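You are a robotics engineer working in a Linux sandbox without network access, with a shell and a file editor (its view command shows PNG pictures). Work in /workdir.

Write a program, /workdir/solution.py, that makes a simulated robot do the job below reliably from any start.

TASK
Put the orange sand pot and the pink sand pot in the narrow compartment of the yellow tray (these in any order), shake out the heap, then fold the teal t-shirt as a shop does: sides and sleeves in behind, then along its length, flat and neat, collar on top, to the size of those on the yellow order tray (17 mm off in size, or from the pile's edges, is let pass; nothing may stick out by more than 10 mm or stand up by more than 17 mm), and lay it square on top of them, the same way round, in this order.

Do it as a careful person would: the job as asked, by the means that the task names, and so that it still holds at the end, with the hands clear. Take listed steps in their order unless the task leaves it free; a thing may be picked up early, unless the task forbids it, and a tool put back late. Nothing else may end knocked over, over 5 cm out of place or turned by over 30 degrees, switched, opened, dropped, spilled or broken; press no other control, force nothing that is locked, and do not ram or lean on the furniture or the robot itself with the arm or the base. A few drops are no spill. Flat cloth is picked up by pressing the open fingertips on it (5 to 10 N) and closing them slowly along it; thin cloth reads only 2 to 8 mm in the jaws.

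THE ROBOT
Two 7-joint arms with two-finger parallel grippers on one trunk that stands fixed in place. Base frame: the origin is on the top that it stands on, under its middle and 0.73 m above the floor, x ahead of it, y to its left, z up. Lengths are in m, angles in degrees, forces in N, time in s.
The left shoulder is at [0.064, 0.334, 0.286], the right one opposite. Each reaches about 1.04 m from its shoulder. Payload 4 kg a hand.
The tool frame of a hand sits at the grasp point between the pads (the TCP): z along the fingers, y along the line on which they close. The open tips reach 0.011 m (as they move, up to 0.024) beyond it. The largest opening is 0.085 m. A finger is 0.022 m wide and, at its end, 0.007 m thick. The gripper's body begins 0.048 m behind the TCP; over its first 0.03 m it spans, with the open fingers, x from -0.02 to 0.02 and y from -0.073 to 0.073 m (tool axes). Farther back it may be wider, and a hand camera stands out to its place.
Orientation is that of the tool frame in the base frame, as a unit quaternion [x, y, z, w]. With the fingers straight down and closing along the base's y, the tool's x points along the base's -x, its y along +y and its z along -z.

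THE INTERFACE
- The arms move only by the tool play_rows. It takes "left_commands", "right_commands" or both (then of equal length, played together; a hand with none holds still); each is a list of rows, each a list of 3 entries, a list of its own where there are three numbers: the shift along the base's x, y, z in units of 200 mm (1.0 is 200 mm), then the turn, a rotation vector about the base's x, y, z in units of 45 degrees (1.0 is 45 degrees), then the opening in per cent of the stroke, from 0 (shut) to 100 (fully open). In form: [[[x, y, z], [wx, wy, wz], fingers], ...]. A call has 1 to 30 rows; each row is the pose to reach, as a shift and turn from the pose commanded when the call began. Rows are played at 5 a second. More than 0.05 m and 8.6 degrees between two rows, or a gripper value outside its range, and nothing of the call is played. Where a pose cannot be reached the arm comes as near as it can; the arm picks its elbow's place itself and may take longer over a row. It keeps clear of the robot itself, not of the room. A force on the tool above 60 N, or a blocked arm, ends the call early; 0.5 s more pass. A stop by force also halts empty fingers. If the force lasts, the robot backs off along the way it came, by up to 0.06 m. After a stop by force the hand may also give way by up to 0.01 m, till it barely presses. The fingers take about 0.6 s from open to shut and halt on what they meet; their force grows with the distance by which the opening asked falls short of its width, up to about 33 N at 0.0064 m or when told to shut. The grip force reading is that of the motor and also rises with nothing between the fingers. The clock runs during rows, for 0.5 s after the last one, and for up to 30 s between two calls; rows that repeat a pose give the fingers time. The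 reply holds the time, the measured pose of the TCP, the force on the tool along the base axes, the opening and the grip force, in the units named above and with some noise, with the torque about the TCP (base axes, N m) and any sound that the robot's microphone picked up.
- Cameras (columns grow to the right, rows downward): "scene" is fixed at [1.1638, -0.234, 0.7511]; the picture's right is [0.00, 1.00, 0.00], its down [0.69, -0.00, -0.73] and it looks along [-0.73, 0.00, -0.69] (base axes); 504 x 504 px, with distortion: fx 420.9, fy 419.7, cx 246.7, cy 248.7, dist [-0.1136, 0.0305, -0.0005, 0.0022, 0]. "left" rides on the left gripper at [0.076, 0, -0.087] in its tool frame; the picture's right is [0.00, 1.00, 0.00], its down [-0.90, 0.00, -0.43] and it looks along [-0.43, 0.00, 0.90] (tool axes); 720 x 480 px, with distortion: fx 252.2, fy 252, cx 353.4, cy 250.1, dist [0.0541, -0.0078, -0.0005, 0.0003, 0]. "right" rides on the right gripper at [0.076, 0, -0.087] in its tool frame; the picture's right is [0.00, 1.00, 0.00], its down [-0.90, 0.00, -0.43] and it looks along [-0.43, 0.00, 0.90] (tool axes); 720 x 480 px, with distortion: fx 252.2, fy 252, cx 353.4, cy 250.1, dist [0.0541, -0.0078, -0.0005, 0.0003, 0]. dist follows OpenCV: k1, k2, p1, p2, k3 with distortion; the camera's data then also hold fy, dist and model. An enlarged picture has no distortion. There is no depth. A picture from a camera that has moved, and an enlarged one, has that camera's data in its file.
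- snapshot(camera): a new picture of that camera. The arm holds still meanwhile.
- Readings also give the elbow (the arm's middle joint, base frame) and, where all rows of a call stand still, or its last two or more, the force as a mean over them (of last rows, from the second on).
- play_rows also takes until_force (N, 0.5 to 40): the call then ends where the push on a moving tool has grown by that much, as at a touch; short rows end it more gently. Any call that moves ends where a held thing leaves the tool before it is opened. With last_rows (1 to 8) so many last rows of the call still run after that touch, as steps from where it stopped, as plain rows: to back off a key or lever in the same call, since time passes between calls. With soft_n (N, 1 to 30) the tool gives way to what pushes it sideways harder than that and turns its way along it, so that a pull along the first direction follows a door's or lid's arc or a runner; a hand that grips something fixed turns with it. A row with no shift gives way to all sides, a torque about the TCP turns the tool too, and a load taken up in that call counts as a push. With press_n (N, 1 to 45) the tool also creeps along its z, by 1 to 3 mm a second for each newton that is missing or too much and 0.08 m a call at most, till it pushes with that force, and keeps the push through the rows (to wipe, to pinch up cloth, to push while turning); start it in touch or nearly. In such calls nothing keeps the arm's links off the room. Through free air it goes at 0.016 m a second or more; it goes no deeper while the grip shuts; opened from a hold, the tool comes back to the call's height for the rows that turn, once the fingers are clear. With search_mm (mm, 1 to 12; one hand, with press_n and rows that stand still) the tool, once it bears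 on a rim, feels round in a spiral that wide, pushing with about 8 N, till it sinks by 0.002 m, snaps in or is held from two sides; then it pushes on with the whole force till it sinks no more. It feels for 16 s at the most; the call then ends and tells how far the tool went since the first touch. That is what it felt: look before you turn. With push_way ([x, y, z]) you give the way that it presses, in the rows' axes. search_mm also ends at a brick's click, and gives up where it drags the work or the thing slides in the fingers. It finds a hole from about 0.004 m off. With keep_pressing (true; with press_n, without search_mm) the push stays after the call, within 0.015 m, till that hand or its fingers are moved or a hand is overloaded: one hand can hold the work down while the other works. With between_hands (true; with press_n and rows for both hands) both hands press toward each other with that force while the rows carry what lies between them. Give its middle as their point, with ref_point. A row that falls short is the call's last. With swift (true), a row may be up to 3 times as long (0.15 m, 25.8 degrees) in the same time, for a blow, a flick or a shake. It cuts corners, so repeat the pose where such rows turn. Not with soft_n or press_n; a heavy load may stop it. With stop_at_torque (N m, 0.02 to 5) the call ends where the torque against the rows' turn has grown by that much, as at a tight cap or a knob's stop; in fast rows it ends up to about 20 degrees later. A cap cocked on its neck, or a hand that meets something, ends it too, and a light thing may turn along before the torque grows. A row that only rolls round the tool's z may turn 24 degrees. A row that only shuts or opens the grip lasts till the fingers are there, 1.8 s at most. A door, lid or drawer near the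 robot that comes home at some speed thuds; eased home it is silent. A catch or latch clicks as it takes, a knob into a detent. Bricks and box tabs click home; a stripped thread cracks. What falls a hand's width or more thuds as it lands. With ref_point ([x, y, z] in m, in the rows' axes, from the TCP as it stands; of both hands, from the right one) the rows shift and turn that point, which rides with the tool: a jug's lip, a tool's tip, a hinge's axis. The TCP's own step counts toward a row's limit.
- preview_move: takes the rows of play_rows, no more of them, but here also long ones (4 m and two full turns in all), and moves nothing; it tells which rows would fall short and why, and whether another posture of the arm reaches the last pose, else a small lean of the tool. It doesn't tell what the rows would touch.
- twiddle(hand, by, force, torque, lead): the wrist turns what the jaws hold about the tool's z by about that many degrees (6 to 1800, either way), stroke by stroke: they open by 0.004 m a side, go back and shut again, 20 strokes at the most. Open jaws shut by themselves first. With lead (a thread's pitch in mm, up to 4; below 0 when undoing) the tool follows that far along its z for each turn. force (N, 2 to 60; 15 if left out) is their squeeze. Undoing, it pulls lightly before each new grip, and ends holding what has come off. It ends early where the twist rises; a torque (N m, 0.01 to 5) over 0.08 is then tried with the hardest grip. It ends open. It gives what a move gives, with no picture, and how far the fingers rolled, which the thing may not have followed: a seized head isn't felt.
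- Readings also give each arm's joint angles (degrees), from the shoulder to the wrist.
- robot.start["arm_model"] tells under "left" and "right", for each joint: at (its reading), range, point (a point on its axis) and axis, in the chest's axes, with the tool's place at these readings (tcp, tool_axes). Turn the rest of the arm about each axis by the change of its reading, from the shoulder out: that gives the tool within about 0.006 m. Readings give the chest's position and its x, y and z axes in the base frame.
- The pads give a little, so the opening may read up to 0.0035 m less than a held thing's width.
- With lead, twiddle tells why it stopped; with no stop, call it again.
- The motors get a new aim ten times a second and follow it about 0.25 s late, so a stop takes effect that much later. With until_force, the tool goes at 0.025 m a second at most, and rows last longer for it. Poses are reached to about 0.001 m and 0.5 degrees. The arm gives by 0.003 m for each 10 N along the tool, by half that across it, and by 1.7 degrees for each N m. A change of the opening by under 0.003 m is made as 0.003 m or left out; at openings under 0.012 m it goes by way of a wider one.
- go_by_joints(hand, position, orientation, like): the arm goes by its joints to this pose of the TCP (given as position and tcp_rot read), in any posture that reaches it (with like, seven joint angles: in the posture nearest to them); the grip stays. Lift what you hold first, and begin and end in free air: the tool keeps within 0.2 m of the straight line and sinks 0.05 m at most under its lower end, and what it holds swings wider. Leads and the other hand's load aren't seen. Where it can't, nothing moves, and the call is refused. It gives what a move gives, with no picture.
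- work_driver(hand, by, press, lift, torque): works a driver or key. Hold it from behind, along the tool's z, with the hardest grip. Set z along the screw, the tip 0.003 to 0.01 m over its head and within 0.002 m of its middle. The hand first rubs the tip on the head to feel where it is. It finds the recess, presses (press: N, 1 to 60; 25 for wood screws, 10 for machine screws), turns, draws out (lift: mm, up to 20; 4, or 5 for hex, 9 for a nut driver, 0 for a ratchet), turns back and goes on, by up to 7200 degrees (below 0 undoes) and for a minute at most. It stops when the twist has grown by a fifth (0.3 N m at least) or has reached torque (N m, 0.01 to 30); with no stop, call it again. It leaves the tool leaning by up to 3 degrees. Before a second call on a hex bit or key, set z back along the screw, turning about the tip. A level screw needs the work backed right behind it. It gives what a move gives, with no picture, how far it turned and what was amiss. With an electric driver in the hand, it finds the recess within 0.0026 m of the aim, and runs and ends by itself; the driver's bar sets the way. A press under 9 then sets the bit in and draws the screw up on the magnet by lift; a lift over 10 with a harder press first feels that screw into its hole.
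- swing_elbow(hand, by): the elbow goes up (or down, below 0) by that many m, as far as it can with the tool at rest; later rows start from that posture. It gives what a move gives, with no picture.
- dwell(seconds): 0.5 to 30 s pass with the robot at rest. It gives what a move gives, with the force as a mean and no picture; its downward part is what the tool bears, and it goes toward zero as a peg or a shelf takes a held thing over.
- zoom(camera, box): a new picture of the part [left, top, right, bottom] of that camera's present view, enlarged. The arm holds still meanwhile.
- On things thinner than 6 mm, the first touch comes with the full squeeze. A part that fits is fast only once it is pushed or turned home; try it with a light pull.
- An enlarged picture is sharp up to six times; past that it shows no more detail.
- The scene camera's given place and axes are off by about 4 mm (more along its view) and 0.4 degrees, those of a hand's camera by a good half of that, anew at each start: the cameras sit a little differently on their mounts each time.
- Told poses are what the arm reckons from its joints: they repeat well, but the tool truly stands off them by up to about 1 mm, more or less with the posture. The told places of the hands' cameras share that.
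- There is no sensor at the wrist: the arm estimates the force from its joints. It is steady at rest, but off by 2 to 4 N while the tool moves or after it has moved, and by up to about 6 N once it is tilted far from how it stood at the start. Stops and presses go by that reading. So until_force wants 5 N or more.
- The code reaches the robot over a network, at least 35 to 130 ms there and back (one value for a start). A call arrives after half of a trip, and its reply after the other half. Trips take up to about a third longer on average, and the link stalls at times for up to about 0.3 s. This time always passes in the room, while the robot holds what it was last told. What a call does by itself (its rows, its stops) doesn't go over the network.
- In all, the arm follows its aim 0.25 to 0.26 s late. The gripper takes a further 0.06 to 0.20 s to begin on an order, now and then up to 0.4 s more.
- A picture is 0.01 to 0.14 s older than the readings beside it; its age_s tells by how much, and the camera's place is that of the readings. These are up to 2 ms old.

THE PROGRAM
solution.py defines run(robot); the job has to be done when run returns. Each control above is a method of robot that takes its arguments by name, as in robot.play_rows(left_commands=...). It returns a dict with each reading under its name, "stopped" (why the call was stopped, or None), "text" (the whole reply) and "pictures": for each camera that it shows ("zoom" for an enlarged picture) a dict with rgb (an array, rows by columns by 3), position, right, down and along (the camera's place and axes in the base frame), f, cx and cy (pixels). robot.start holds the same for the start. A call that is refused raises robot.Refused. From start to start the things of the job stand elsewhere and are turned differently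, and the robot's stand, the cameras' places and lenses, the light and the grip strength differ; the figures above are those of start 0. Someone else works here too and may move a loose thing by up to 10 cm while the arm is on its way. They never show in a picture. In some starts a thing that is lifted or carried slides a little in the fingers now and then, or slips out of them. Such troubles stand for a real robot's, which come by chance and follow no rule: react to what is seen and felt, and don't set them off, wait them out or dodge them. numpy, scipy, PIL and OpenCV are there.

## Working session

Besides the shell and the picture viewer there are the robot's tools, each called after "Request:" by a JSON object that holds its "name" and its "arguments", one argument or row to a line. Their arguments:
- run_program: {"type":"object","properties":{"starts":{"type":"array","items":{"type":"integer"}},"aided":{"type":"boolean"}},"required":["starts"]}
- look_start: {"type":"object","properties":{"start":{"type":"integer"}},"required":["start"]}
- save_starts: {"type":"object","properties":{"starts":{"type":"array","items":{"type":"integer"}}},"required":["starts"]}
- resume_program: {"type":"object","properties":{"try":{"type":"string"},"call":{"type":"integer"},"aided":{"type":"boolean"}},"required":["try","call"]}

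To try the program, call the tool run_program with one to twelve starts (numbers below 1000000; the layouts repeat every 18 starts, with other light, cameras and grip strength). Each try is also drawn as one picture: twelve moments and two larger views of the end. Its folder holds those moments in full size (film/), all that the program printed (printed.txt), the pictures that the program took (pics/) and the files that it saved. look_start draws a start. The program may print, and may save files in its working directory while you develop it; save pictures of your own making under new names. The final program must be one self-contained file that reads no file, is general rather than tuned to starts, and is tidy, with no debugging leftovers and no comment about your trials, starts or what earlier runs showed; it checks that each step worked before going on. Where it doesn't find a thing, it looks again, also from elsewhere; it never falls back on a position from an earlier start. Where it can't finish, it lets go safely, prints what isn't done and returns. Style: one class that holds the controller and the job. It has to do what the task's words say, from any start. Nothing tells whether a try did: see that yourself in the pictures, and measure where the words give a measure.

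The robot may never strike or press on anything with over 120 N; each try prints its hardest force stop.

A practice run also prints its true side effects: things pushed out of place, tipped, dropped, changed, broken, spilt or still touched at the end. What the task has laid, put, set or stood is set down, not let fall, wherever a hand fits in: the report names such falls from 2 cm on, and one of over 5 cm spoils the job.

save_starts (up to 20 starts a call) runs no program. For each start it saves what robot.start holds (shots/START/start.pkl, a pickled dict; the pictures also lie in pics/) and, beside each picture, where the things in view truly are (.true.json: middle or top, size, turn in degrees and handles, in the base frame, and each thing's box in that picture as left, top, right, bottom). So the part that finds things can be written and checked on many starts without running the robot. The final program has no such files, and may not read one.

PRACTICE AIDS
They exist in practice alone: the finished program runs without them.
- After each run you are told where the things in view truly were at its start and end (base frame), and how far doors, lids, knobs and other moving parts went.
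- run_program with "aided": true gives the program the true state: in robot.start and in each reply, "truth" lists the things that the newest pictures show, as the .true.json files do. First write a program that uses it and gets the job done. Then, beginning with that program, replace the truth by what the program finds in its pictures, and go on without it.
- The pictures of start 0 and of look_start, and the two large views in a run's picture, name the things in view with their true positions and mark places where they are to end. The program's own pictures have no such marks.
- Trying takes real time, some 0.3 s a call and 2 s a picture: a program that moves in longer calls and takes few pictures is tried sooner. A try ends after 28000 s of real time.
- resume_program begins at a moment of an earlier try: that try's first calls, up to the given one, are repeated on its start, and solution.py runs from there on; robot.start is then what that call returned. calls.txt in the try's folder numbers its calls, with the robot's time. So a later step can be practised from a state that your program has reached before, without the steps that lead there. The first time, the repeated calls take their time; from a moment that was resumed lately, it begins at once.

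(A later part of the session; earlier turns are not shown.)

View /workdir/tmp/a.png

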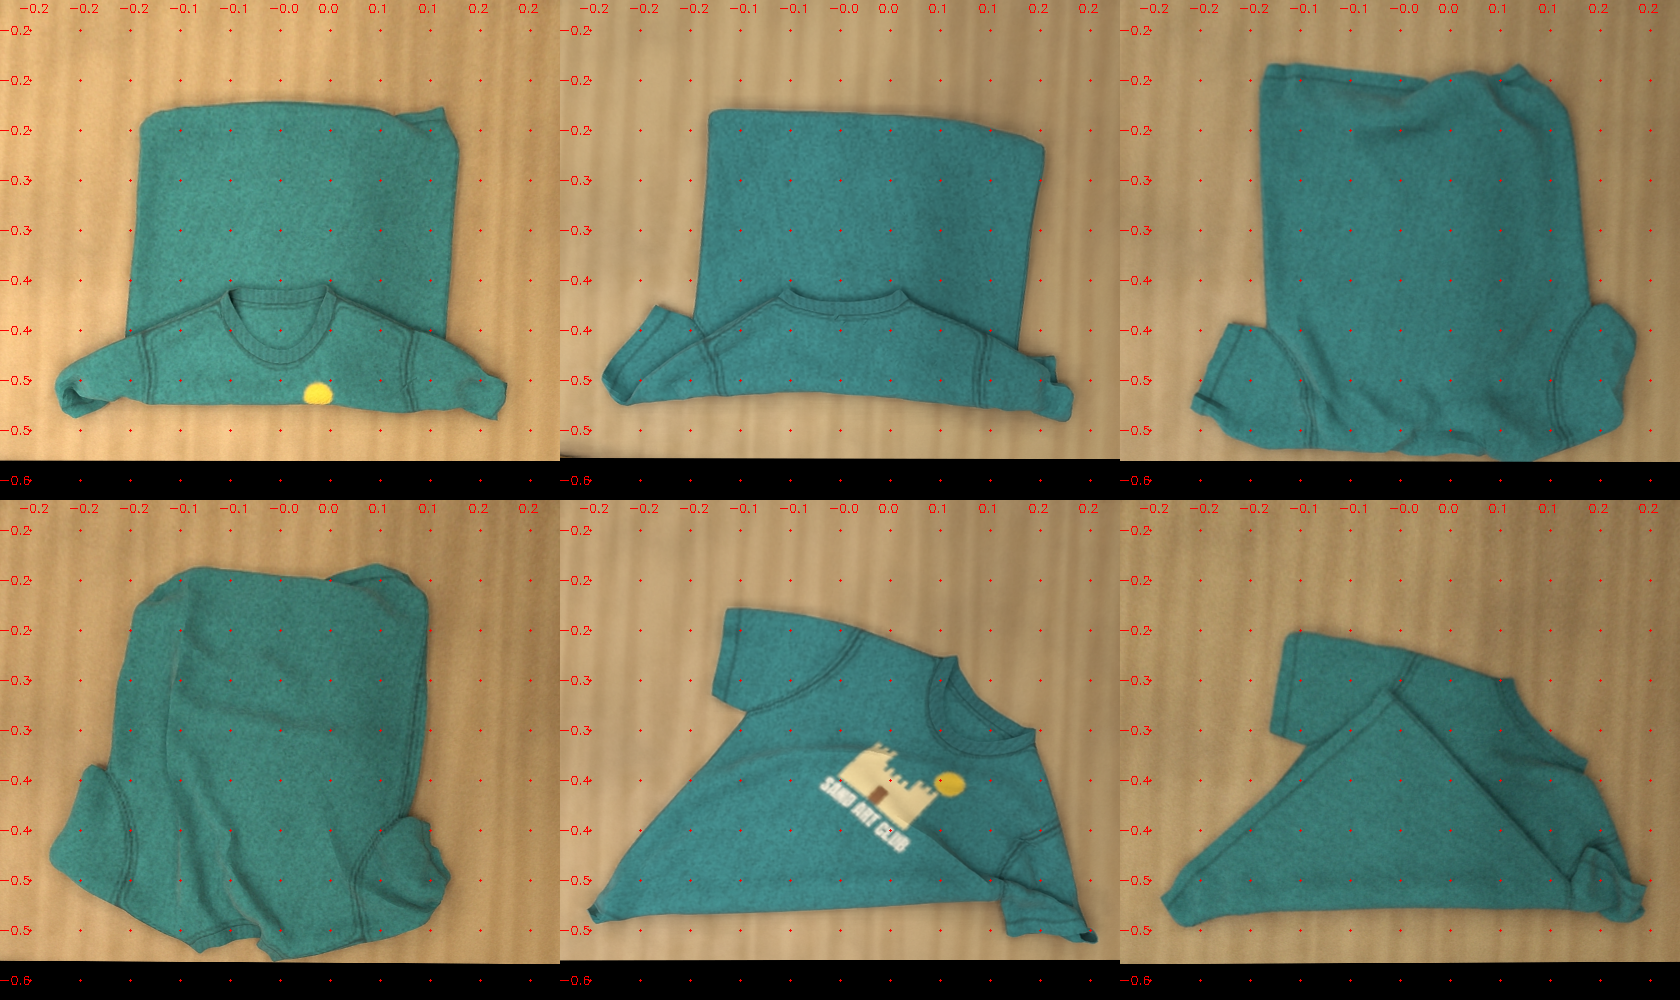

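```bash
cd /workdir; ls; ls dev runs; cat dev/base.py; cat dev/geo.py
```

```text
dev
pics
runs
shots
solution.py
start0
tmp
dev:
base.py
e1.py
e2.py
e3.py
e4.py
geo.py
ids.py
mock.py
mont.py
t4.py

runs:
002_start2
003_start0
004_start0
005_start0
005_start1
005_start2
005_start3
006_start0
006_start1
006_start10
006_start11
006_start2
006_start3
006_start4
006_start5
006_start6
006_start7
006_start8
006_start9
import time
import numpy as np
import cv2
from scipy.spatial.transform import Rotation as Rot

SH = {'left': np.array([0.064, 0.334, 0.286]), 'right': np.array([0.064, -0.334, 0.286])}
DOWN = Rot.from_quat([0, 1, 0, 0])

def orient(yaw, lean):
    return Rot.from_rotvec(np.radians([lean[1], -lean[0], 0])) * Rot.from_euler('z', yaw, degrees=True) * DOWN

def margins(h, p, lean):
    z = orient(0, lean).apply([0, 0, 1])
    w = p - 0.3095 * z - SH[h]
    d = np.linalg.norm(w)
    if not 0.15 < d < 0.733: return d, 180
    u = w / d
    up = np.array([0, 0, 1.0]) - u * u[2]; up /= np.linalg.norm(up)
    a = (0.421 ** 2 - 0.314 ** 2 + d * d) / (2 * d)
    f = w - (a * u + np.sqrt(0.421 ** 2 - a * a) * up)
    return d, np.degrees(np.arccos(f @ z / 0.314))

def auto_lean(h, p):
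    v = (p - SH[h])[:2]; v = v / np.linalg.norm(v)
    for t in sorted(np.arange(-40, 100, 1.0), key=abs):
        d, q6 = margins(h, p, v * t)
        if 0.27 < d < 0.705 and q6 < 103: return v * t
    return v * 45

class Base:
    """pose = [x, y, z, yaw, lean_x, lean_y, grip]"""
    def __init__(s, robot):
        s.robot = robot
        s.last = robot.start
        s.grip = {h: (0 if robot.start[h + '_finger_gap'] < 0.02 else min(100, robot.start[h + '_finger_gap'] / 0.085 * 100)) for h in SH}
        s.t0 = time.time()
        s.truth = robot.start.get('truth')
    def pos(s, h): return np.array(s.last[h + '_position'], float)
    def rot(s, h): return Rot.from_quat(s.last[h + '_tcp_rot'])
    def gap(s, h): return s.last[h + '_finger_gap']
    def force(s, h): return np.array(s.last[h + '_wrist_force'], float)
    def pose(s, h):
        z = s.rot(h).apply([0, 0, 1])
        t = np.degrees(np.arccos(np.clip(-z[2], -1, 1)))
        lean = z[:2] / (np.linalg.norm(z[:2]) + 1e-9) * t
        yaw = np.degrees((orient(0, lean).inv() * s.rot(h)).as_rotvec()[2]) * -1
        yaw = (yaw + 25) % 360 - 25
        return np.r_[s.pos(h), yaw, lean, s.grip[h]]
    def log(s, *a): print(f'[{s.last["t"]:.1f} {time.time()-s.t0:.0f}s]', *a, flush=True)
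    def state(s, tag='', hands=('left', 'right')):
        for h in hands:
            s.log(tag, h, np.round(s.pose(h), 4).tolist(), 'gap', s.gap(h), 'gf', s.last[h + '_grasp_force'], 'F', s.force(h), 'q', s.last[h + '_joint angles'])
    def play(s, tracks, **kw):
        n = max(len(t) for t in tracks.values())
        for i in range(0, n, 30):
            args = {}
            for h, t in tracks.items():
                if i == 0: p0, r0 = s.pos(h), s.rot(h)
                else: p0, r0 = t[i - 1][:3], orient(t[i - 1][3], t[i - 1][4:6])
                rows = []; prev = np.zeros(3)
                for q in t[i:i + 30]:
                    rv = (orient(q[3], q[4:6]) * r0.inv()).as_rotvec()
                    a = np.linalg.norm(rv)
                    if a > 1e-6:
                        alt = rv - rv / a * 2 * np.pi
                        if np.linalg.norm(alt - prev) < np.linalg.norm(rv - prev): rv = alt
                    prev = rv
                    rows.append([((q[:3] - p0) / 0.2).tolist(), (np.degrees(rv) / 45).tolist(), float(np.clip(q[6], 0, 100))])
                args[h + '_commands'] = rows
                s.grip[h] = rows[-1][2]
            s.last = s.robot.play_rows(**args, **kw)
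            if s.last['stopped']:
                if 'until_force' not in kw: s.log('STOPPED', s.last['stopped'])
                break
        return s.last
    def path(s, legs, step=0.045, turn=8.0, hold=0, **kw):
        """legs: list of dict hand -> dict(p, yaw, lean, g); lean None is chosen by reach when p is given"""
        hands = sorted({h for l in legs for h in l if h in SH})
        cur = {h: s.pose(h) for h in hands}
        tr = {h: [] for h in hands}
        if kw.get('swift'): step, turn = 0.14, 24
        for l in legs:
            to = {}
            for h in hands:
                v = l.get(h, {}); q = cur[h].copy()
                if 'p' in v:
                    q[:3] = v['p']; q[4:6] = auto_lean(h, q[:3])
                if 'd' in v: q[:3] += v['d']
                if 'lean' in v: q[4:6] = v['lean']
                if 'yaw' in v: q[3] = v['yaw']
                if 'g' in v: q[6] = v['g']
                to[h] = q
            st = l.get('step', step)
            n = max([1, l.get('n', 1)] + [int(np.ceil(max(np.linalg.norm((to[h] - cur[h])[:3]) / st, np.linalg.norm((to[h] - cur[h])[3:6]) / turn))) for h in hands])
            while True:
                seg = {h: [cur[h] + k / n * (to[h] - cur[h]) for k in range(n + 1)] for h in hands}
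                if all(np.degrees((orient(b[3], b[4:6]) * orient(a[3], a[4:6]).inv()).magnitude()) < turn + 0.2 for t in seg.values() for a, b in zip(t, t[1:])): break
                n += 1
            for h in hands: tr[h] += seg[h][1:]
            cur = to
        for h in hands: tr[h] += [tr[h][-1]] * hold
        return s.play(tr, **kw)
    def snap(s, cam):
        r = s.robot.snapshot(camera=cam)
        s.truth = r.get('truth')
        return r['pictures'][cam]
    def thing(s, name):
        for x in s.truth:
            if x['name'] == name: return x
    def shirt(s, tag='', cam='scene'):
        s.snap(cam)
        t = s.thing('teal t-shirt')
        s.log(tag, t and {k: t[k] for k in ('own_corners', 'neck', 'lies_open', 'top_z')})
        return t
    def pots_true(s):
        T = {t['name']: t for t in s.robot.start['truth']}
        N = T['narrow compartment of the yellow tray']
        yaw = N['yaw']; a = np.radians(yaw); u = np.array([np.cos(a), np.sin(a), 0])
        for name, k in (('orange sand pot', 0.6), ('pink sand pot', -1.2)):
            c = np.array(T[name]['centre'])
            first = {'right': dict(p=c + [0, 0, 0.1], yaw=yaw + 90, g=80)}
            if k > 0: first['left'] = dict(p=[0.42, 0.2, 0.3], yaw=90)
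            s.path([first, {'right': dict(p=[c[0], c[1], 0.034])}])
            s.path([{'right': dict(g=40)}])
            t = np.array(N['top']) + u * 0.05 * k
            s.path([{'right': dict(d=[0, 0, 0.05])}, {'right': dict(p=t + [0, 0, 0.085])}, {'right': dict(p=t + [0, 0, 0.034])}])
            s.path([{'right': dict(g=75)}, {'right': dict(d=[0, 0, 0.08])}])
    def pinch(s, spots, g=45, press=7, n=6):
        """spots: hand -> (xyz, yaw)"""
        s.path([{h: dict(p=[p[0], p[1], p[2] + 0.09], yaw=y, g=g) for h, (p, y) in spots.items()},
                {h: dict(p=[p[0], p[1], p[2] + 0.028]) for h, (p, y) in spots.items()}])
        s.state('above', spots)
        s.path([{h: {} for h in spots}], hold=3, press_n=press)
        s.state('pressed', spots)
        s.path([dict({h: dict(g=0) for h in spots}, n=n)], hold=2, press_n=press)
        s.state('pinched', spots)
import numpy as np, cv2, json, pickle
def load_pic(path):
    p=json.load(open(path.replace('.png','.json')))
    p={k:(np.array(v) if isinstance(v,list) else v) for k,v in p.items()}
    p['rgb']=cv2.imread(path)[:,:,::-1].copy()
    return p
def project(p,P):
    P=np.asarray(P,float)-p['position']
    z=P@p['along']; z=np.where(z>1e-3,z,np.nan)
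    x=P@p['right']/z; y=P@p['down']/z
    d=p.get('dist')
    if d is not None:
        k1,k2,p1,p2,k3=d
        r2=x*x+y*y
        r2=np.where(r2<4,r2,np.nan)
        s=1+r2*(k1+r2*(k2+r2*k3))
        x,y=x*s+2*p1*x*y+p2*(r2+2*x*x), y*s+p1*(r2+2*y*y)+2*p2*x*y
    return np.stack([p['f']*x+p['cx'],p.get('fy',p['f'])*y+p['cy']],-1)
def ortho(p,z=0.0,xr=(-0.2,1.0),yr=(-0.5,0.6),res=0.002):
    xs=np.arange(xr[0],xr[1],res); ys=np.arange(yr[0],yr[1],res)
    X,Y=np.meshgrid(xs,ys,indexing='ij')
    uv=np.nan_to_num(project(p,np.stack([X,Y,np.full_like(X,z)],-1)),nan=-10).astype(np.float32)
    return cv2.remap(p['rgb'],uv[...,0],uv[...,1],cv2.INTER_LINEAR)
def grid(im,xr=(-0.2,1.0),yr=(-0.5,0.6),res=0.002,step=0.1):
    im=im.copy()
    for x in np.arange(np.ceil(xr[0]/step)*step,xr[1],step):
        r=int(round((x-xr[0])/res)); cv2.line(im,(0,r),(8,r),(255,0,0),1); cv2.putText(im,f'{x:.1f}',(10,r+4),0,0.4,(255,0,0),1)
        for y in np.arange(np.ceil(yr[0]/step)*step,yr[1],step):
            c=int(round((y-yr[0])/res)); cv2.circle(im,(c,r),1,(255,0,0),-1)
    for y in np.arange(np.ceil(yr[0]/step)*step,yr[1],step):
        c=int(round((y-yr[0])/res)); cv2.putText(im,f'{y:.1f}',(c-12,12),0,0.4,(255,0,0),1)
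    return im
def save(path,rgb): cv2.imwrite(path,rgb[:,:,::-1])
```

```bash
cd /workdir; cat dev/e4.py; cat dev/mock.py; cat dev/t4.py; cat dev/ids.py; cat dev/mont.py
```

```text
LIKE = {'left': [20, 10, 0, 95, 0, 75, 70], 'right': [0, 13, 0, 93, 0, 75, -80]}
OTHER = {'left': 'right', 'right': 'left'}
SIDE = {'left': 1, 'right': -1}
def unit(v): return v / np.linalg.norm(v)
def flat(p): return np.array([p[0], p[1], 0.0])
def yaw_for(v, near=135):
    y = np.degrees(np.arctan2(v[1], v[0])) - 90
    return (y - near + 90) % 180 + near - 90

class Job(Base):
    def home(s):
        for h in ('right', 'left'):
            s.last = s.robot.go_by_joints(hand=h, position=[0.45, SIDE[h] * 0.27, 0.32], orientation=orient(90, [0, 0]).as_quat().tolist(), like=LIKE[h])
        s.state('home')
    def pinch(s, spots):
        g, press = s.V['g'], s.V['press']
        s.path([{h: dict(p=[p[0], p[1], max(0.12, min(0.2, s.pos(h)[2]))], yaw=y, g=g) for h, (p, y) in spots.items()},
                {h: dict(p=[p[0], p[1], p[2] + 0.03]) for h, (p, y) in spots.items()}])
        s.path([{h: {} for h in spots}], hold=2, press_n=press)
        s.state('pressed', spots)
        if s.V['n'] == 1:
            s.path([{h: dict(g=0) for h in spots}], press_n=press)
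        else:
            s.path([{h: dict(g=g * (1 - k / 4), d=[0.0006 * (-1) ** k, 0, 0]) for h in spots} for k in range(1, 5)], hold=1, press_n=press)
        s.state('pinched', spots)
    def look(s, h, tag, at=(0.345, 0.0), also=None):
        leg = {h: dict(p=[at[0], at[1], 0.40], yaw=180, g=100)}
        leg.update(also or {})
        s.path([leg])
        t = s.shirt(tag, h)
        s.robot.zoom(camera=h, box=[143, 0, 563, 280])
        return t
    def park(s, h): return {h: dict(p=[0.38, SIDE[h] * 0.36, 0.25])}
    def trail(s, h):
        k = SIDE[h]
        s.path([dict(s.park(OTHER[h]), **{h: dict(p=[0.36, s.pos(h)[1] * 0.5 - k * 0.05, 0.3])}), {h: dict(p=[0.36, -k * 0.17, 0.5])}, {h: dict(p=[0.36, -k * 0.2, 0.42])}, {h: dict(p=[0.36, k * 0.26, 0.04])}])
        s.state('trailed', [h])
        t = s.look(OTHER[h], 'trailed', (0.345, -k * 0.08))
        C = np.array(t['own_corners'])
        i = np.argmin(C[:, 1] * k)
        v = unit(flat(np.array(t['centre']) - C[i]))
        return C[i] + v * 0.012, yaw_for(v)
    def release(s, hands, g=45):
        s.path([{h: dict(g=g) for h in hands}, {h: dict(d=[0, 0, 0.09]) for h in hands}])
    def lay(s, sep, L, way, yaws=None, stretch=0):
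        x0 = 0.37 - way * L / 2
        def both(x, z, sp=sep, **k): return {h: dict(p=[x, SIDE[h] * sp / 2, z], **k) for h in SH}
        top = both(x0 - way * 0.03, L + 0.06)
        if yaws:
            for h in SH: top[h]['yaw'] = yaws[h]
        s.path([{h: dict(d=[0, 0, 0.12]) for h in SH}, top], hold=1)
        s.state('hung'); s.shirt('hung')
        for k in range(stretch):
            s.path([both(x0 - way * 0.03, L + 0.06, sep + 0.012 * (k + 1))], hold=2)
            s.state('stretch %d' % k)
        s.snap('left')
        s.path([both(x0, L), both(x0 + way * (L - 0.04), 0.05), both(x0 + way * L, 0.03)])
        s.state('laid')
        s.release(SH)
    def frame(s, t):
        C = np.array(t['own_corners']); N = np.array(t['neck'])
        Hm = flat(C[:2].mean(0)); u = unit(flat(N) - Hm); w = np.array([-u[1], u[0], 0])
        return C, N, Hm, u, w
    def fold(s, items, across, back=0.0):
        """items: list of (point, target)"""
        a, b = items
        if abs(a[0][1] - b[0][1]) > abs(a[0][0] - b[0][0]):
            order = sorted(items, key=lambda i: -i[0][1])
        else:
            order = sorted(items, key=lambda i: i[0][0] * np.sign(a[0][1] + b[0][1]))
        job = dict(zip(('left', 'right'), order))
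        spots = {}
        for h, (p, q) in job.items():
            o = job[OTHER[h]][0]
            y = yaw_for(across)
            cam = lambda yy: orient(yy, [0, 0]).apply([1, 0, 0]) @ unit(flat(p - o))
            if cam(y) < -0.5: y = y + 180 if y < 135 else y - 180
            spots[h] = (p, y)
        s.pinch(spots)
        return job
    def over(s, job, hz=0.65):
        legs = []
        for f in np.linspace(0, 1, 7)[1:]:
            legs.append({h: dict(p=flat(p) + (flat(q) - flat(p)) * (1 - np.cos(np.pi * f)) / 2 + [0, 0, 0.028 + 0.006 * f + hz * np.linalg.norm(flat(q - p)) / 2 * np.sin(np.pi * f)]) for h, (p, q) in job.items()})
        s.path(legs)
        s.state('over')
        s.snap('left'); s.snap('right')
        s.release(job)

def run(robot):
    s = Job(robot)
    me = IDS[tuple(s.thing('orange sand pot')['centre'][:2])]
    s.V = V = dict(g=[30, 45][me % 2], press=7, n=[1, 1, 4][me % 3], along=me in (2, 3, 8, 9), final=me % 4)
    print(me, V)
    N = s.thing('narrow compartment of the yellow tray')
    a = np.radians(N['yaw']); px = np.array([np.cos(a), np.sin(a), 0]); py = np.array([-px[1], px[0], 0])
    pile = flat(N['top']) + py * 0.178
    s.home()
    s.pots_true()
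    s.look('right', 'heap', (0.33, -0.16))
    t = s.shirt('heap')
    C = np.array(t['own_corners']); c = np.array(t['centre'])
    k = 2 + np.argmax(C[2:, 0])
    v = unit(flat(c - C[k]))
    s.path([{'right': dict(p=[0.4, -0.42, 0.3])}])
    s.pinch({'left': (C[k] + v * 0.008, yaw_for(v))})
    spot = s.trail('left')
    s.pinch({'right': spot})
    s.release(['left'])
    spot = s.trail('right')
    s.pinch({'left': spot})
    sep = np.linalg.norm(flat(s.pos('left') - s.pos('right')))
    s.lay(sep, 0.28, 1, stretch=3 if me < 3 else 0)
    for attempt in range(2):
        t = s.look('left', 'spread', also=s.park('right'))
        C, Nk, Hm, u, w = s.frame(t)
        ccw = np.cross(C[2] - C[0], C[3] - C[1])[2] > 0
        s.log('face up', ccw, 'hem', np.linalg.norm(C[0] - C[1]), 'span', np.linalg.norm(C[2] - C[3]), 'len', np.linalg.norm(Nk - Hm))
        if attempt == 1: break
        c = np.array(t['centre'])
        items = [(C[i] + unit(flat(c - C[i])) * 0.014, i) for i in (0, 1)]
        job = dict(zip(('left', 'right'), sorted(items, key=lambda i: -i[0][1])))
        s.pinch({h: (p, yaw_for(c - p)) for h, (p, i) in job.items()})
        way = 1 if job['left'][1] == 0 else -1
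        s.lay(0.235, 0.34, way, stretch=3 if 3 <= me < 6 else 0)
    if t['lies_open'] < 0.8 or ccw:
        s.log('not flat'); return
    half = 0.090
    L = np.linalg.norm(flat(Nk) - Hm) + 0.012
    for k in (1, -1):
        items = []
        for i in range(4):
            d = (C[i] - Hm) @ w
            if d * k > 0:
                p = flat(C[i]) - k * w * 0.012 + u * (0.018 if i < 2 else -0.025)
                d = (p - Hm) @ w
                items.append((p, p - 2 * (d - k * half) * w + k * w * 0.006))
        job = s.fold(items, u if V['along'] else w)
        s.over(job)
        t = s.look('left', 'side', also=s.park('right'))
    top = 0.046 + 0.034
    def carry(job, line):
        """line: centre, direction of the first grip, height for each leg"""
        h0 = [h for h in job if job[h][1] == 0][0]
        sep = np.linalg.norm(flat(s.pos('left') - s.pos('right')))
        c0 = flat(s.pos('left') + s.pos('right')) / 2
        e0 = unit(flat(s.pos(h0)) - c0)
        y0 = {h: s.pose(h)[3] for h in SH}
        prev = (c0, 0.0, 0.03)
        for n, (c, e, z, snap) in enumerate(line):
            ang = np.arctan2(np.cross(e0, e)[2], e0 @ e) if e is not None else prev[1]
            c = prev[0] if c is None else c
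            m = max(1, int(abs(ang - prev[1]) / 0.3))
            legs = []
            for f in np.arange(1, m + 1) / m:
                aa = prev[1] + f * (ang - prev[1]); ee = Rot.from_euler('z', aa).apply(e0)
                cc = prev[0] + f * (c - prev[0]) + [0, 0, prev[2] + f * (z - prev[2])]
                legs.append({h: dict(p=cc + ee * sep / 2 * (1 if h == h0 else -1), yaw=np.clip(y0[h] + np.degrees(aa), 10, 330)) for h in SH})
            prev = (c, ang, z)
            s.pending = getattr(s, 'pending', []) + legs
            if snap:
                s.path(s.pending); s.pending = []
                s.state('carry %d' % n); s.shirt('carry %d' % n)
                if snap > 1: s.snap('left'); s.snap('right')
    if V['final'] in (0, 1):
        Lc = L - 0.035
        items = [(Hm + u * Lc + w * k * (half - 0.014), i) for i, k in enumerate((1, -1))]
        job = s.fold(items, u)
        flap = L - 0.225
        if V['final'] == 0:
            mid = Hm + u * flap
            carry(job, [(Hm + u * (Lc - 0.04), None, 0.11, 0), (mid, None, Lc - flap, 2), (mid - u * (Lc - flap - 0.06), None, 0.1, 0), (mid - u * (Lc - flap), None, 0.04, 1)])
        else:
            f0 = pile - py * 0.1145
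            carry(job, [(Hm + u * (Lc - 0.04), None, 0.11, 0), (Hm + u * 0.05, None, Lc + 0.05, 0), (np.array([0.42, 0, 0]), None, Lc + 0.11, 2), (f0 + py * flap, px, Lc + 0.11, 1),
                        (f0 + py * (flap - 0.01), px, Lc + top - 0.02, 0), (f0, px, Lc - flap + top - 0.01, 1), (f0 + py * (Lc - flap - 0.02), px, top + 0.03, 0), (f0 + py * (Lc - flap), px, top + 0.005, 1)])
    else:
        flap = L - 0.222
        items = [(Hm + u * 0.014 + w * k * (half - 0.018), Hm + u * (2 * flap - 0.02) + w * k * (half - 0.018)) for k in (1, -1)]
        job = s.fold(items, u)
        s.over(job)
        t = s.look('left', 'hem', also=s.park('right'))
        if V['final'] == 2:
            items = [(Hm + u * (flap + 0.016) + w * k * (half - 0.014), i) for i, k in enumerate((1, -1))]
            job = s.fold(items, u)
            f0 = pile - py * 0.1145
            carry(job, [(Hm + u * (flap + 0.05), None, 0.11, 0), (Hm + u * (flap + 0.18), None, 0.27, 0), (np.array([0.42, 0, 0]), None, 0.32, 2), (f0 + py * 0.25, px, 0.32, 1),
                        (f0 + py * 0.24, px, top + 0.19, 0), (f0 + py * 0.13, px, top + 0.1, 1), (f0 + py * 0.02, px, top + 0.005, 1)])
        else:
            k = np.sign(u[0])
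            items = [(Hm + u * d + w * k * (half - 0.016), i) for i, d in enumerate((L - 0.05, flap + 0.03))]
            job = s.fold(items, w)
            mid = Hm + u * (L + flap - 0.02) / 2
            carry(job, [(mid + w * k * (half - 0.05), None, 0.11, 0), (mid - w * k * half, None, 0.19, 2), (mid - w * k * (3 * half - 0.05), None, 0.08, 0), (mid - w * k * (3 * half - 0.016), None, 0.04, 1)])
    s.release(SH)
    c = flat(s.shirt('released')['centre'])
    s.path([{'left': dict(p=[0.38, 0.3, 0.3]), 'right': dict(p=[0.45, -0.3, 0.3])}, {'right': dict(p=c + [-0.12 if c[0] > 0.55 else 0, 0, 0.3], yaw=180, g=100)}])
    s.shirt('end', 'right')
    s.robot.zoom(camera='right', box=[143, 0, 563, 280])
    p = s.snap('scene'); d = c + [0, 0, 0.04] - p['position']; z = d @ p['along']
    uu = p['cx'] + p['f'] * (d @ p['right']) / z; vv = p['cy'] + p['f'] * (d @ p['down']) / z; r = p['f'] * 0.19 / z
    s.robot.zoom(camera='scene', box=[int(max(0, uu - r)), int(max(0, vv - r)), int(min(504, uu + r)), int(min(504, vv + r))])
    s.log('done')
import numpy as np, pickle, json, sys, copy
from scipy.spatial.transform import Rotation as Rot
import base
class Refused(Exception): pass
class Mock:
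    Refused = Refused
    def __init__(s, i):
        s.start = pickle.load(open(f'/workdir/shots/{i}/start.pkl', 'rb'))
        s.start['truth'] = json.load(open(f'/workdir/shots/{i}/pics/000_scene.true.json'))['things']
        s.st = {k: v for k, v in s.start.items()}; s.n = 0; s.hook = None
    def reply(s):
        s.n += 1
        if s.hook: s.hook(s)
        return dict(s.st, stopped=None)
    def go_by_joints(s, hand, position, orientation, like=None):
        s.st[hand + '_position'] = position; s.st[hand + '_tcp_rot'] = orientation; return s.reply()
    def play_rows(s, left_commands=None, right_commands=None, **kw):
        tr = {}
        if left_commands and right_commands: assert len(left_commands) == len(right_commands)
        for h, rows in (('left', left_commands), ('right', right_commands)):
            if not rows: continue
            assert 1 <= len(rows) <= 30
            json.dumps(rows)
            p0 = np.array(s.st[h + '_position']); r0 = Rot.from_quat(s.st[h + '_tcp_rot']); pp, rr = p0, r0
            m = 3 if kw.get('swift') else 1
            tr[h] = []
            for d, w, g in rows:
                p = p0 + 0.2 * np.array(d); r = Rot.from_rotvec(np.radians(45 * np.array(w))) * r0
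                assert np.linalg.norm(p - pp) <= 0.05 * m and np.degrees((r * rr.inv()).magnitude()) <= 8.6 * m and 0 <= g <= 100, (h, p - pp, np.degrees((r * rr.inv()).magnitude()))
                pp, rr = p, r; tr[h].append(p)
                z = r.apply([0, 0, 1]); lean = z[:2] / (np.linalg.norm(z[:2]) + 1e-9) * np.degrees(np.arccos(np.clip(-z[2], -1, 1)))
                dd, q6 = base.margins(h, p, lean)
                if not (0.245 < dd < 0.728 and q6 < 115): print('  !! reach', s.n, h, p.round(3), lean.round(0), round(dd, 3), round(q6))
            s.st[h + '_position'] = pp.tolist(); s.st[h + '_tcp_rot'] = rr.as_quat().tolist(); s.st[h + '_finger_gap'] = max(0.004, g * 0.00085)
            n = len(rows)
        for k in range(n):
            a, b = [tr[h][k] if h in tr else np.array(s.st[h + '_position']) for h in ('left', 'right')]
            if np.linalg.norm((a - b)[:2]) < 0.14: print('  !! hands', s.n, a.round(3), b.round(3))
        s.st['t'] += 0.2 * n + 0.6
        return s.reply()
    def snapshot(s, camera): return s.reply()
    def zoom(s, camera, box): return s.reply()
import sys; sys.path.insert(0,'..')
import solution as S, mock, numpy as np
for i in range(4):
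  for way in (1,-1):
    print('=====',i,way)
    m=mock.Mock(i)
    def shirt(s,tag='',cam=''):
        t=dict(s.thing('teal t-shirt'))
        if tag=='trailed':
            k=1 if cam=='right' else -1
            t.update(own_corners=[[.32,-.19*k,0],[.4,0,0],[.38,.25*k,0],[.4,-.14*k,0]],centre=[.37,0,0])
        if tag in('spread','side','hem','released'):
            t.update(own_corners=[[.37+way*.17,.13*way,0],[.37+way*.17,-.13*way,0],[.37-way*.1,-.22*way,0],[.37-way*.1,.22*way,0]],centre=[.37,0,0],neck=[.37-way*.17,0,0],lies_open=1)
        return t
    S.Job.shirt=shirt; S.Job.state=lambda *a:0
    S.run(m)
IDS = {(0.52, -0.274): 0, (0.499, -0.229): 1, (0.507, -0.277): 2, (0.491, -0.239): 3, (0.517, -0.236): 4, (0.506, -0.22): 5, (0.518, -0.224): 6, (0.5, -0.242): 7, (0.523, -0.281): 8, (0.502, -0.249): 9, (0.504, -0.277): 10, (0.512, -0.262): 11, (0.513, -0.247): 12, (0.496, -0.266): 13, (0.5, -0.237): 14, (0.496, -0.276): 15, (0.5, -0.282): 16, (0.522, -0.239): 17}
import sys,cv2,numpy as np
out=sys.argv[1]; cols=int(sys.argv[2]); H=int(sys.argv[3]); fs=sys.argv[4:]
ims=[]
for f in fs:
    im=cv2.imread(f); im=cv2.resize(im,(int(im.shape[1]*H/im.shape[0]),H),interpolation=cv2.INTER_AREA if im.shape[0]>H else cv2.INTER_CUBIC)
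    cv2.putText(im,'/'.join(f.split('/')[-3::2])[:40],(3,14),0,0.45,(0,255,255),1); ims.append(im)
rows=[np.hstack(ims[i:i+cols]) for i in range(0,len(ims),cols)]
W=max(r.shape[1] for r in rows)
cv2.imwrite(out,np.vstack([np.pad(r,((0,0),(0,W-r.shape[1]),(0,0))) for r in rows]))
```

View /workdir/start0/pics/000_scene.png

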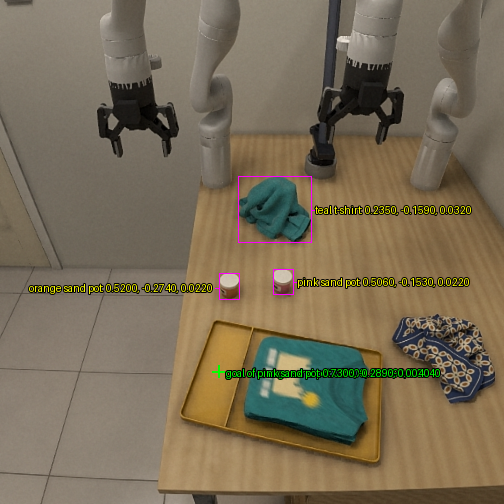

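```bash
cd /workdir; ls runs/006_start6/pics | head -80; grep -v "'left'\| q \[" runs/006_start6/printed.txt | cut -c1-400; cat shots/0/pics/000_scene.true.json | head -150
```

```text
000_left.json
000_left.png
000_right.json
000_right.png
000_scene.json
000_scene.png
016_right.json
016_right.png
017_zoom.json
017_zoom.png
018_scene.json
018_scene.png
027_right.json
027_right.png
028_zoom.json
028_zoom.png
037_left.json
037_left.png
038_zoom.json
038_zoom.png
045_scene.json
045_scene.png
046_left.json
046_left.png
051_left.json
051_left.png
052_zoom.json
052_zoom.png
059_scene.json
059_scene.png
060_left.json
060_left.png
065_left.json
065_left.png
066_zoom.json
066_zoom.png
073_left.json
073_left.png
074_right.json
074_right.png
078_left.json
078_left.png
079_zoom.json
079_zoom.png
085_left.json
085_left.png
086_right.json
086_right.png
090_left.json
090_left.png
091_zoom.json
091_zoom.png
098_left.json
098_left.png
099_right.json
099_right.png
102_left.json
102_left.png
103_zoom.json
103_zoom.png
109_scene.json
109_scene.png
110_left.json
110_left.png
111_right.json
111_right.png
113_scene.json
113_scene.png
115_scene.json
115_scene.png
117_scene.json
117_scene.png
119_scene.json
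119_scene.png
122_right.json
122_right.png
123_zoom.json
123_zoom.png
124_scene.json
124_scene.png
6 {'g': 30, 'press': 7, 'n': 1, 'along': False, 'final': 2}
[26.9 54s] heap {'own_corners': [[0.239, -0.238, 0.001], [0.23, -0.166, 0.001], [0.333, -0.11, 0.001], [0.158, -0.214, 0.001]], 'neck': [0.257, -0.075, 0.005], 'lies_open': 0.2, 'top_z': 0.111}
[26.9 56s] heap {'own_corners': [[0.239, -0.238, 0.001], [0.23, -0.166, 0.001], [0.333, -0.11, 0.001], [0.158, -0.214, 0.001]], 'neck': [0.257, -0.075, 0.005], 'lies_open': 0.2, 'top_z': 0.111}
[45.1 323s] trailed {'own_corners': [[0.36, -0.119, 0.002], [0.318, -0.028, 0.037], [0.359, 0.254, 0.004], [0.43, -0.137, 0.002]], 'neck': [0.285, 0.048, 0.016], 'lies_open': 0.31, 'top_z': 0.062}
[62.1 676s] trailed {'own_corners': [[0.443, 0.047, 0.038], [0.378, -0.029, 0.001], [0.295, 0.159, 0.012], [0.364, -0.262, 0.005]], 'neck': [0.33, -0.063, 0.002], 'lies_open': 0.34, 'top_z': 0.06}
[69.9 800s] STOPPED stopped in row 10 (left hand): the arm was blocked (upper arm on something outside); the commanded pose is now the measured one
[69.9 803s] hung {'own_corners': [[0.22, -0.154, 0.002], [0.217, 0.116, 0.002], [0.221, 0.204, 0.266], [0.216, -0.213, 0.293]], 'neck': [0.181, -0.016, 0.183], 'lies_open': 0.22, 'top_z': 0.311}
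[77.7 902s] spread {'own_corners': [[0.223, -0.152, 0.003], [0.244, 0.126, 0.002], [0.493, 0.207, 0.005], [0.512, -0.217, 0.005]], 'neck': [0.395, -0.005, 0.006], 'lies_open': 0.66, 'top_z': 0.029}
[77.7 904s] face up False hem 0.2787938306347542 span 0.424425494050487 len 0.16180930133957075
[94.7 1161s] hung {'own_corners': [[0.569, -0.119, 0.371], [0.567, 0.13, 0.367], [0.566, 0.171, 0.064], [0.579, -0.157, 0.028]], 'neck': [0.559, 0.05, 0.004], 'lies_open': 0.15, 'top_z': 0.384}
[103.6 1264s] spread {'own_corners': [[0.19, -0.125, 0.002], [0.194, 0.12, 0.002], [0.49, 0.193, 0.001], [0.526, -0.189, 0.009]], 'neck': [0.562, 0.049, 0.004], 'lies_open': 0.84, 'top_z': 0.034}
[103.6 1265s] face up False hem 0.24503265088555035 span 0.38377597631951904 len 0.3735883429658908
[125.3 1462s] side {'own_corners': [[0.193, -0.128, 0.002], [0.195, 0.109, 0.002], [0.487, 0.144, 0.002], [0.527, -0.188, 0.009]], 'neck': [0.565, 0.054, 0.002], 'lies_open': 0.71, 'top_z': 0.04}
[143.8 1570s] side {'own_corners': [[0.19, -0.109, 0.009], [0.195, 0.109, 0.002], [0.488, 0.152, 0.001], [0.476, 0.043, 0.011]], 'neck': [0.567, 0.048, 0.002], 'lies_open': 0.55, 'top_z': 0.043}
[165.0 1760s] hem {'own_corners': [[0.464, -0.052, 0.029], [0.453, 0.12, 0.023], [0.49, 0.158, 0.001], [0.478, 0.048, 0.011]], 'neck': [0.568, 0.048, 0.002], 'lies_open': 0.34, 'top_z': 0.063}
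[173.9 1834s] carry 2 {'own_corners': [[0.48, -0.106, 0.144], [0.426, 0.093, 0.184], [0.415, 0.068, 0.076], [0.415, -0.01, 0.143]], 'neck': [0.366, -0.035, 0.052], 'lies_open': 0.14, 'top_z': 0.308}
[178.5 1885s] carry 3 {'own_corners': [[0.659, -0.036, 0.146], [0.861, 0.019, 0.192], [0.837, 0.003, 0.08], [0.734, 0.031, 0.143]], 'neck': [0.726, 0.069, 0.056], 'lies_open': 0.14, 'top_z': 0.313}
[179.4 1896s] carry 5 {'own_corners': [[0.663, -0.036, 0.133], [0.864, 0.002, 0.164], [0.845, -0.006, 0.054], [0.732, 0.031, 0.123]], 'neck': [0.732, 0.068, 0.041], 'lies_open': 0.14, 'top_z': 0.299}
[181.5 1926s] carry 6 {'own_corners': [[0.683, -0.11, 0.024], [0.878, -0.137, 0.029], [0.853, -0.023, 0.049], [0.75, -0.046, 0.047]], 'neck': [0.78, 0.033, 0.025], 'lies_open': 0.38, 'top_z': 0.084}
[183.1 1947s] released {'own_corners': [[0.683, -0.11, 0.024], [0.879, -0.129, 0.028], [0.853, -0.023, 0.049], [0.75, -0.046, 0.047]], 'neck': [0.781, 0.03, 0.02], 'lies_open': 0.39, 'top_z': 0.085}
[192.1 1965s] end {'own_corners': [[0.683, -0.11, 0.024], [0.879, -0.129, 0.028], [0.853, -0.023, 0.049], [0.75, -0.046, 0.047]], 'neck': [0.781, 0.03, 0.02], 'lies_open': 0.4, 'top_z': 0.085}
[192.1 1968s] done
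{"time_s": 0.0, "things": [{"name": "orange sand pot", "centre": [0.52, -0.274, 0.022], "size": [0.044, 0.044, 0.044], "yaw": -11.0, "tilt": 0, "foot_top_z": [0.0, 0.044], "box": [219, 273, 239, 299]}, {"name": "narrow compartment of the yellow tray", "top": [0.73, -0.289, 0.004], "size": [0.216, 0.078], "yaw": -13.0}, {"name": "pink sand pot", "centre": [0.506, -0.153, 0.022], "size": [0.044, 0.044, 0.044], "yaw": -1.0, "tilt": 0, "foot_top_z": [0.0, 0.044], "box": [273, 269, 293, 294]}, {"name": "teal t-shirt", "centre": [0.235, -0.159, 0.032], "corners": [[0.352, -0.112, 0.008], [0.279, -0.061, 0.002], [0.135, -0.23, 0.004], [0.184, -0.26, 0.004]], "top_z": 0.111, "own_corners": [[0.239, -0.238, 0.001], [0.23, -0.166, 0.001], [0.333, -0.11, 0.001], [0.158, -0.214, 0.001]], "lies_open": 0.2, "neck": [0.257, -0.075, 0.005], "box": [238, 176, 311, 242]}]}
```

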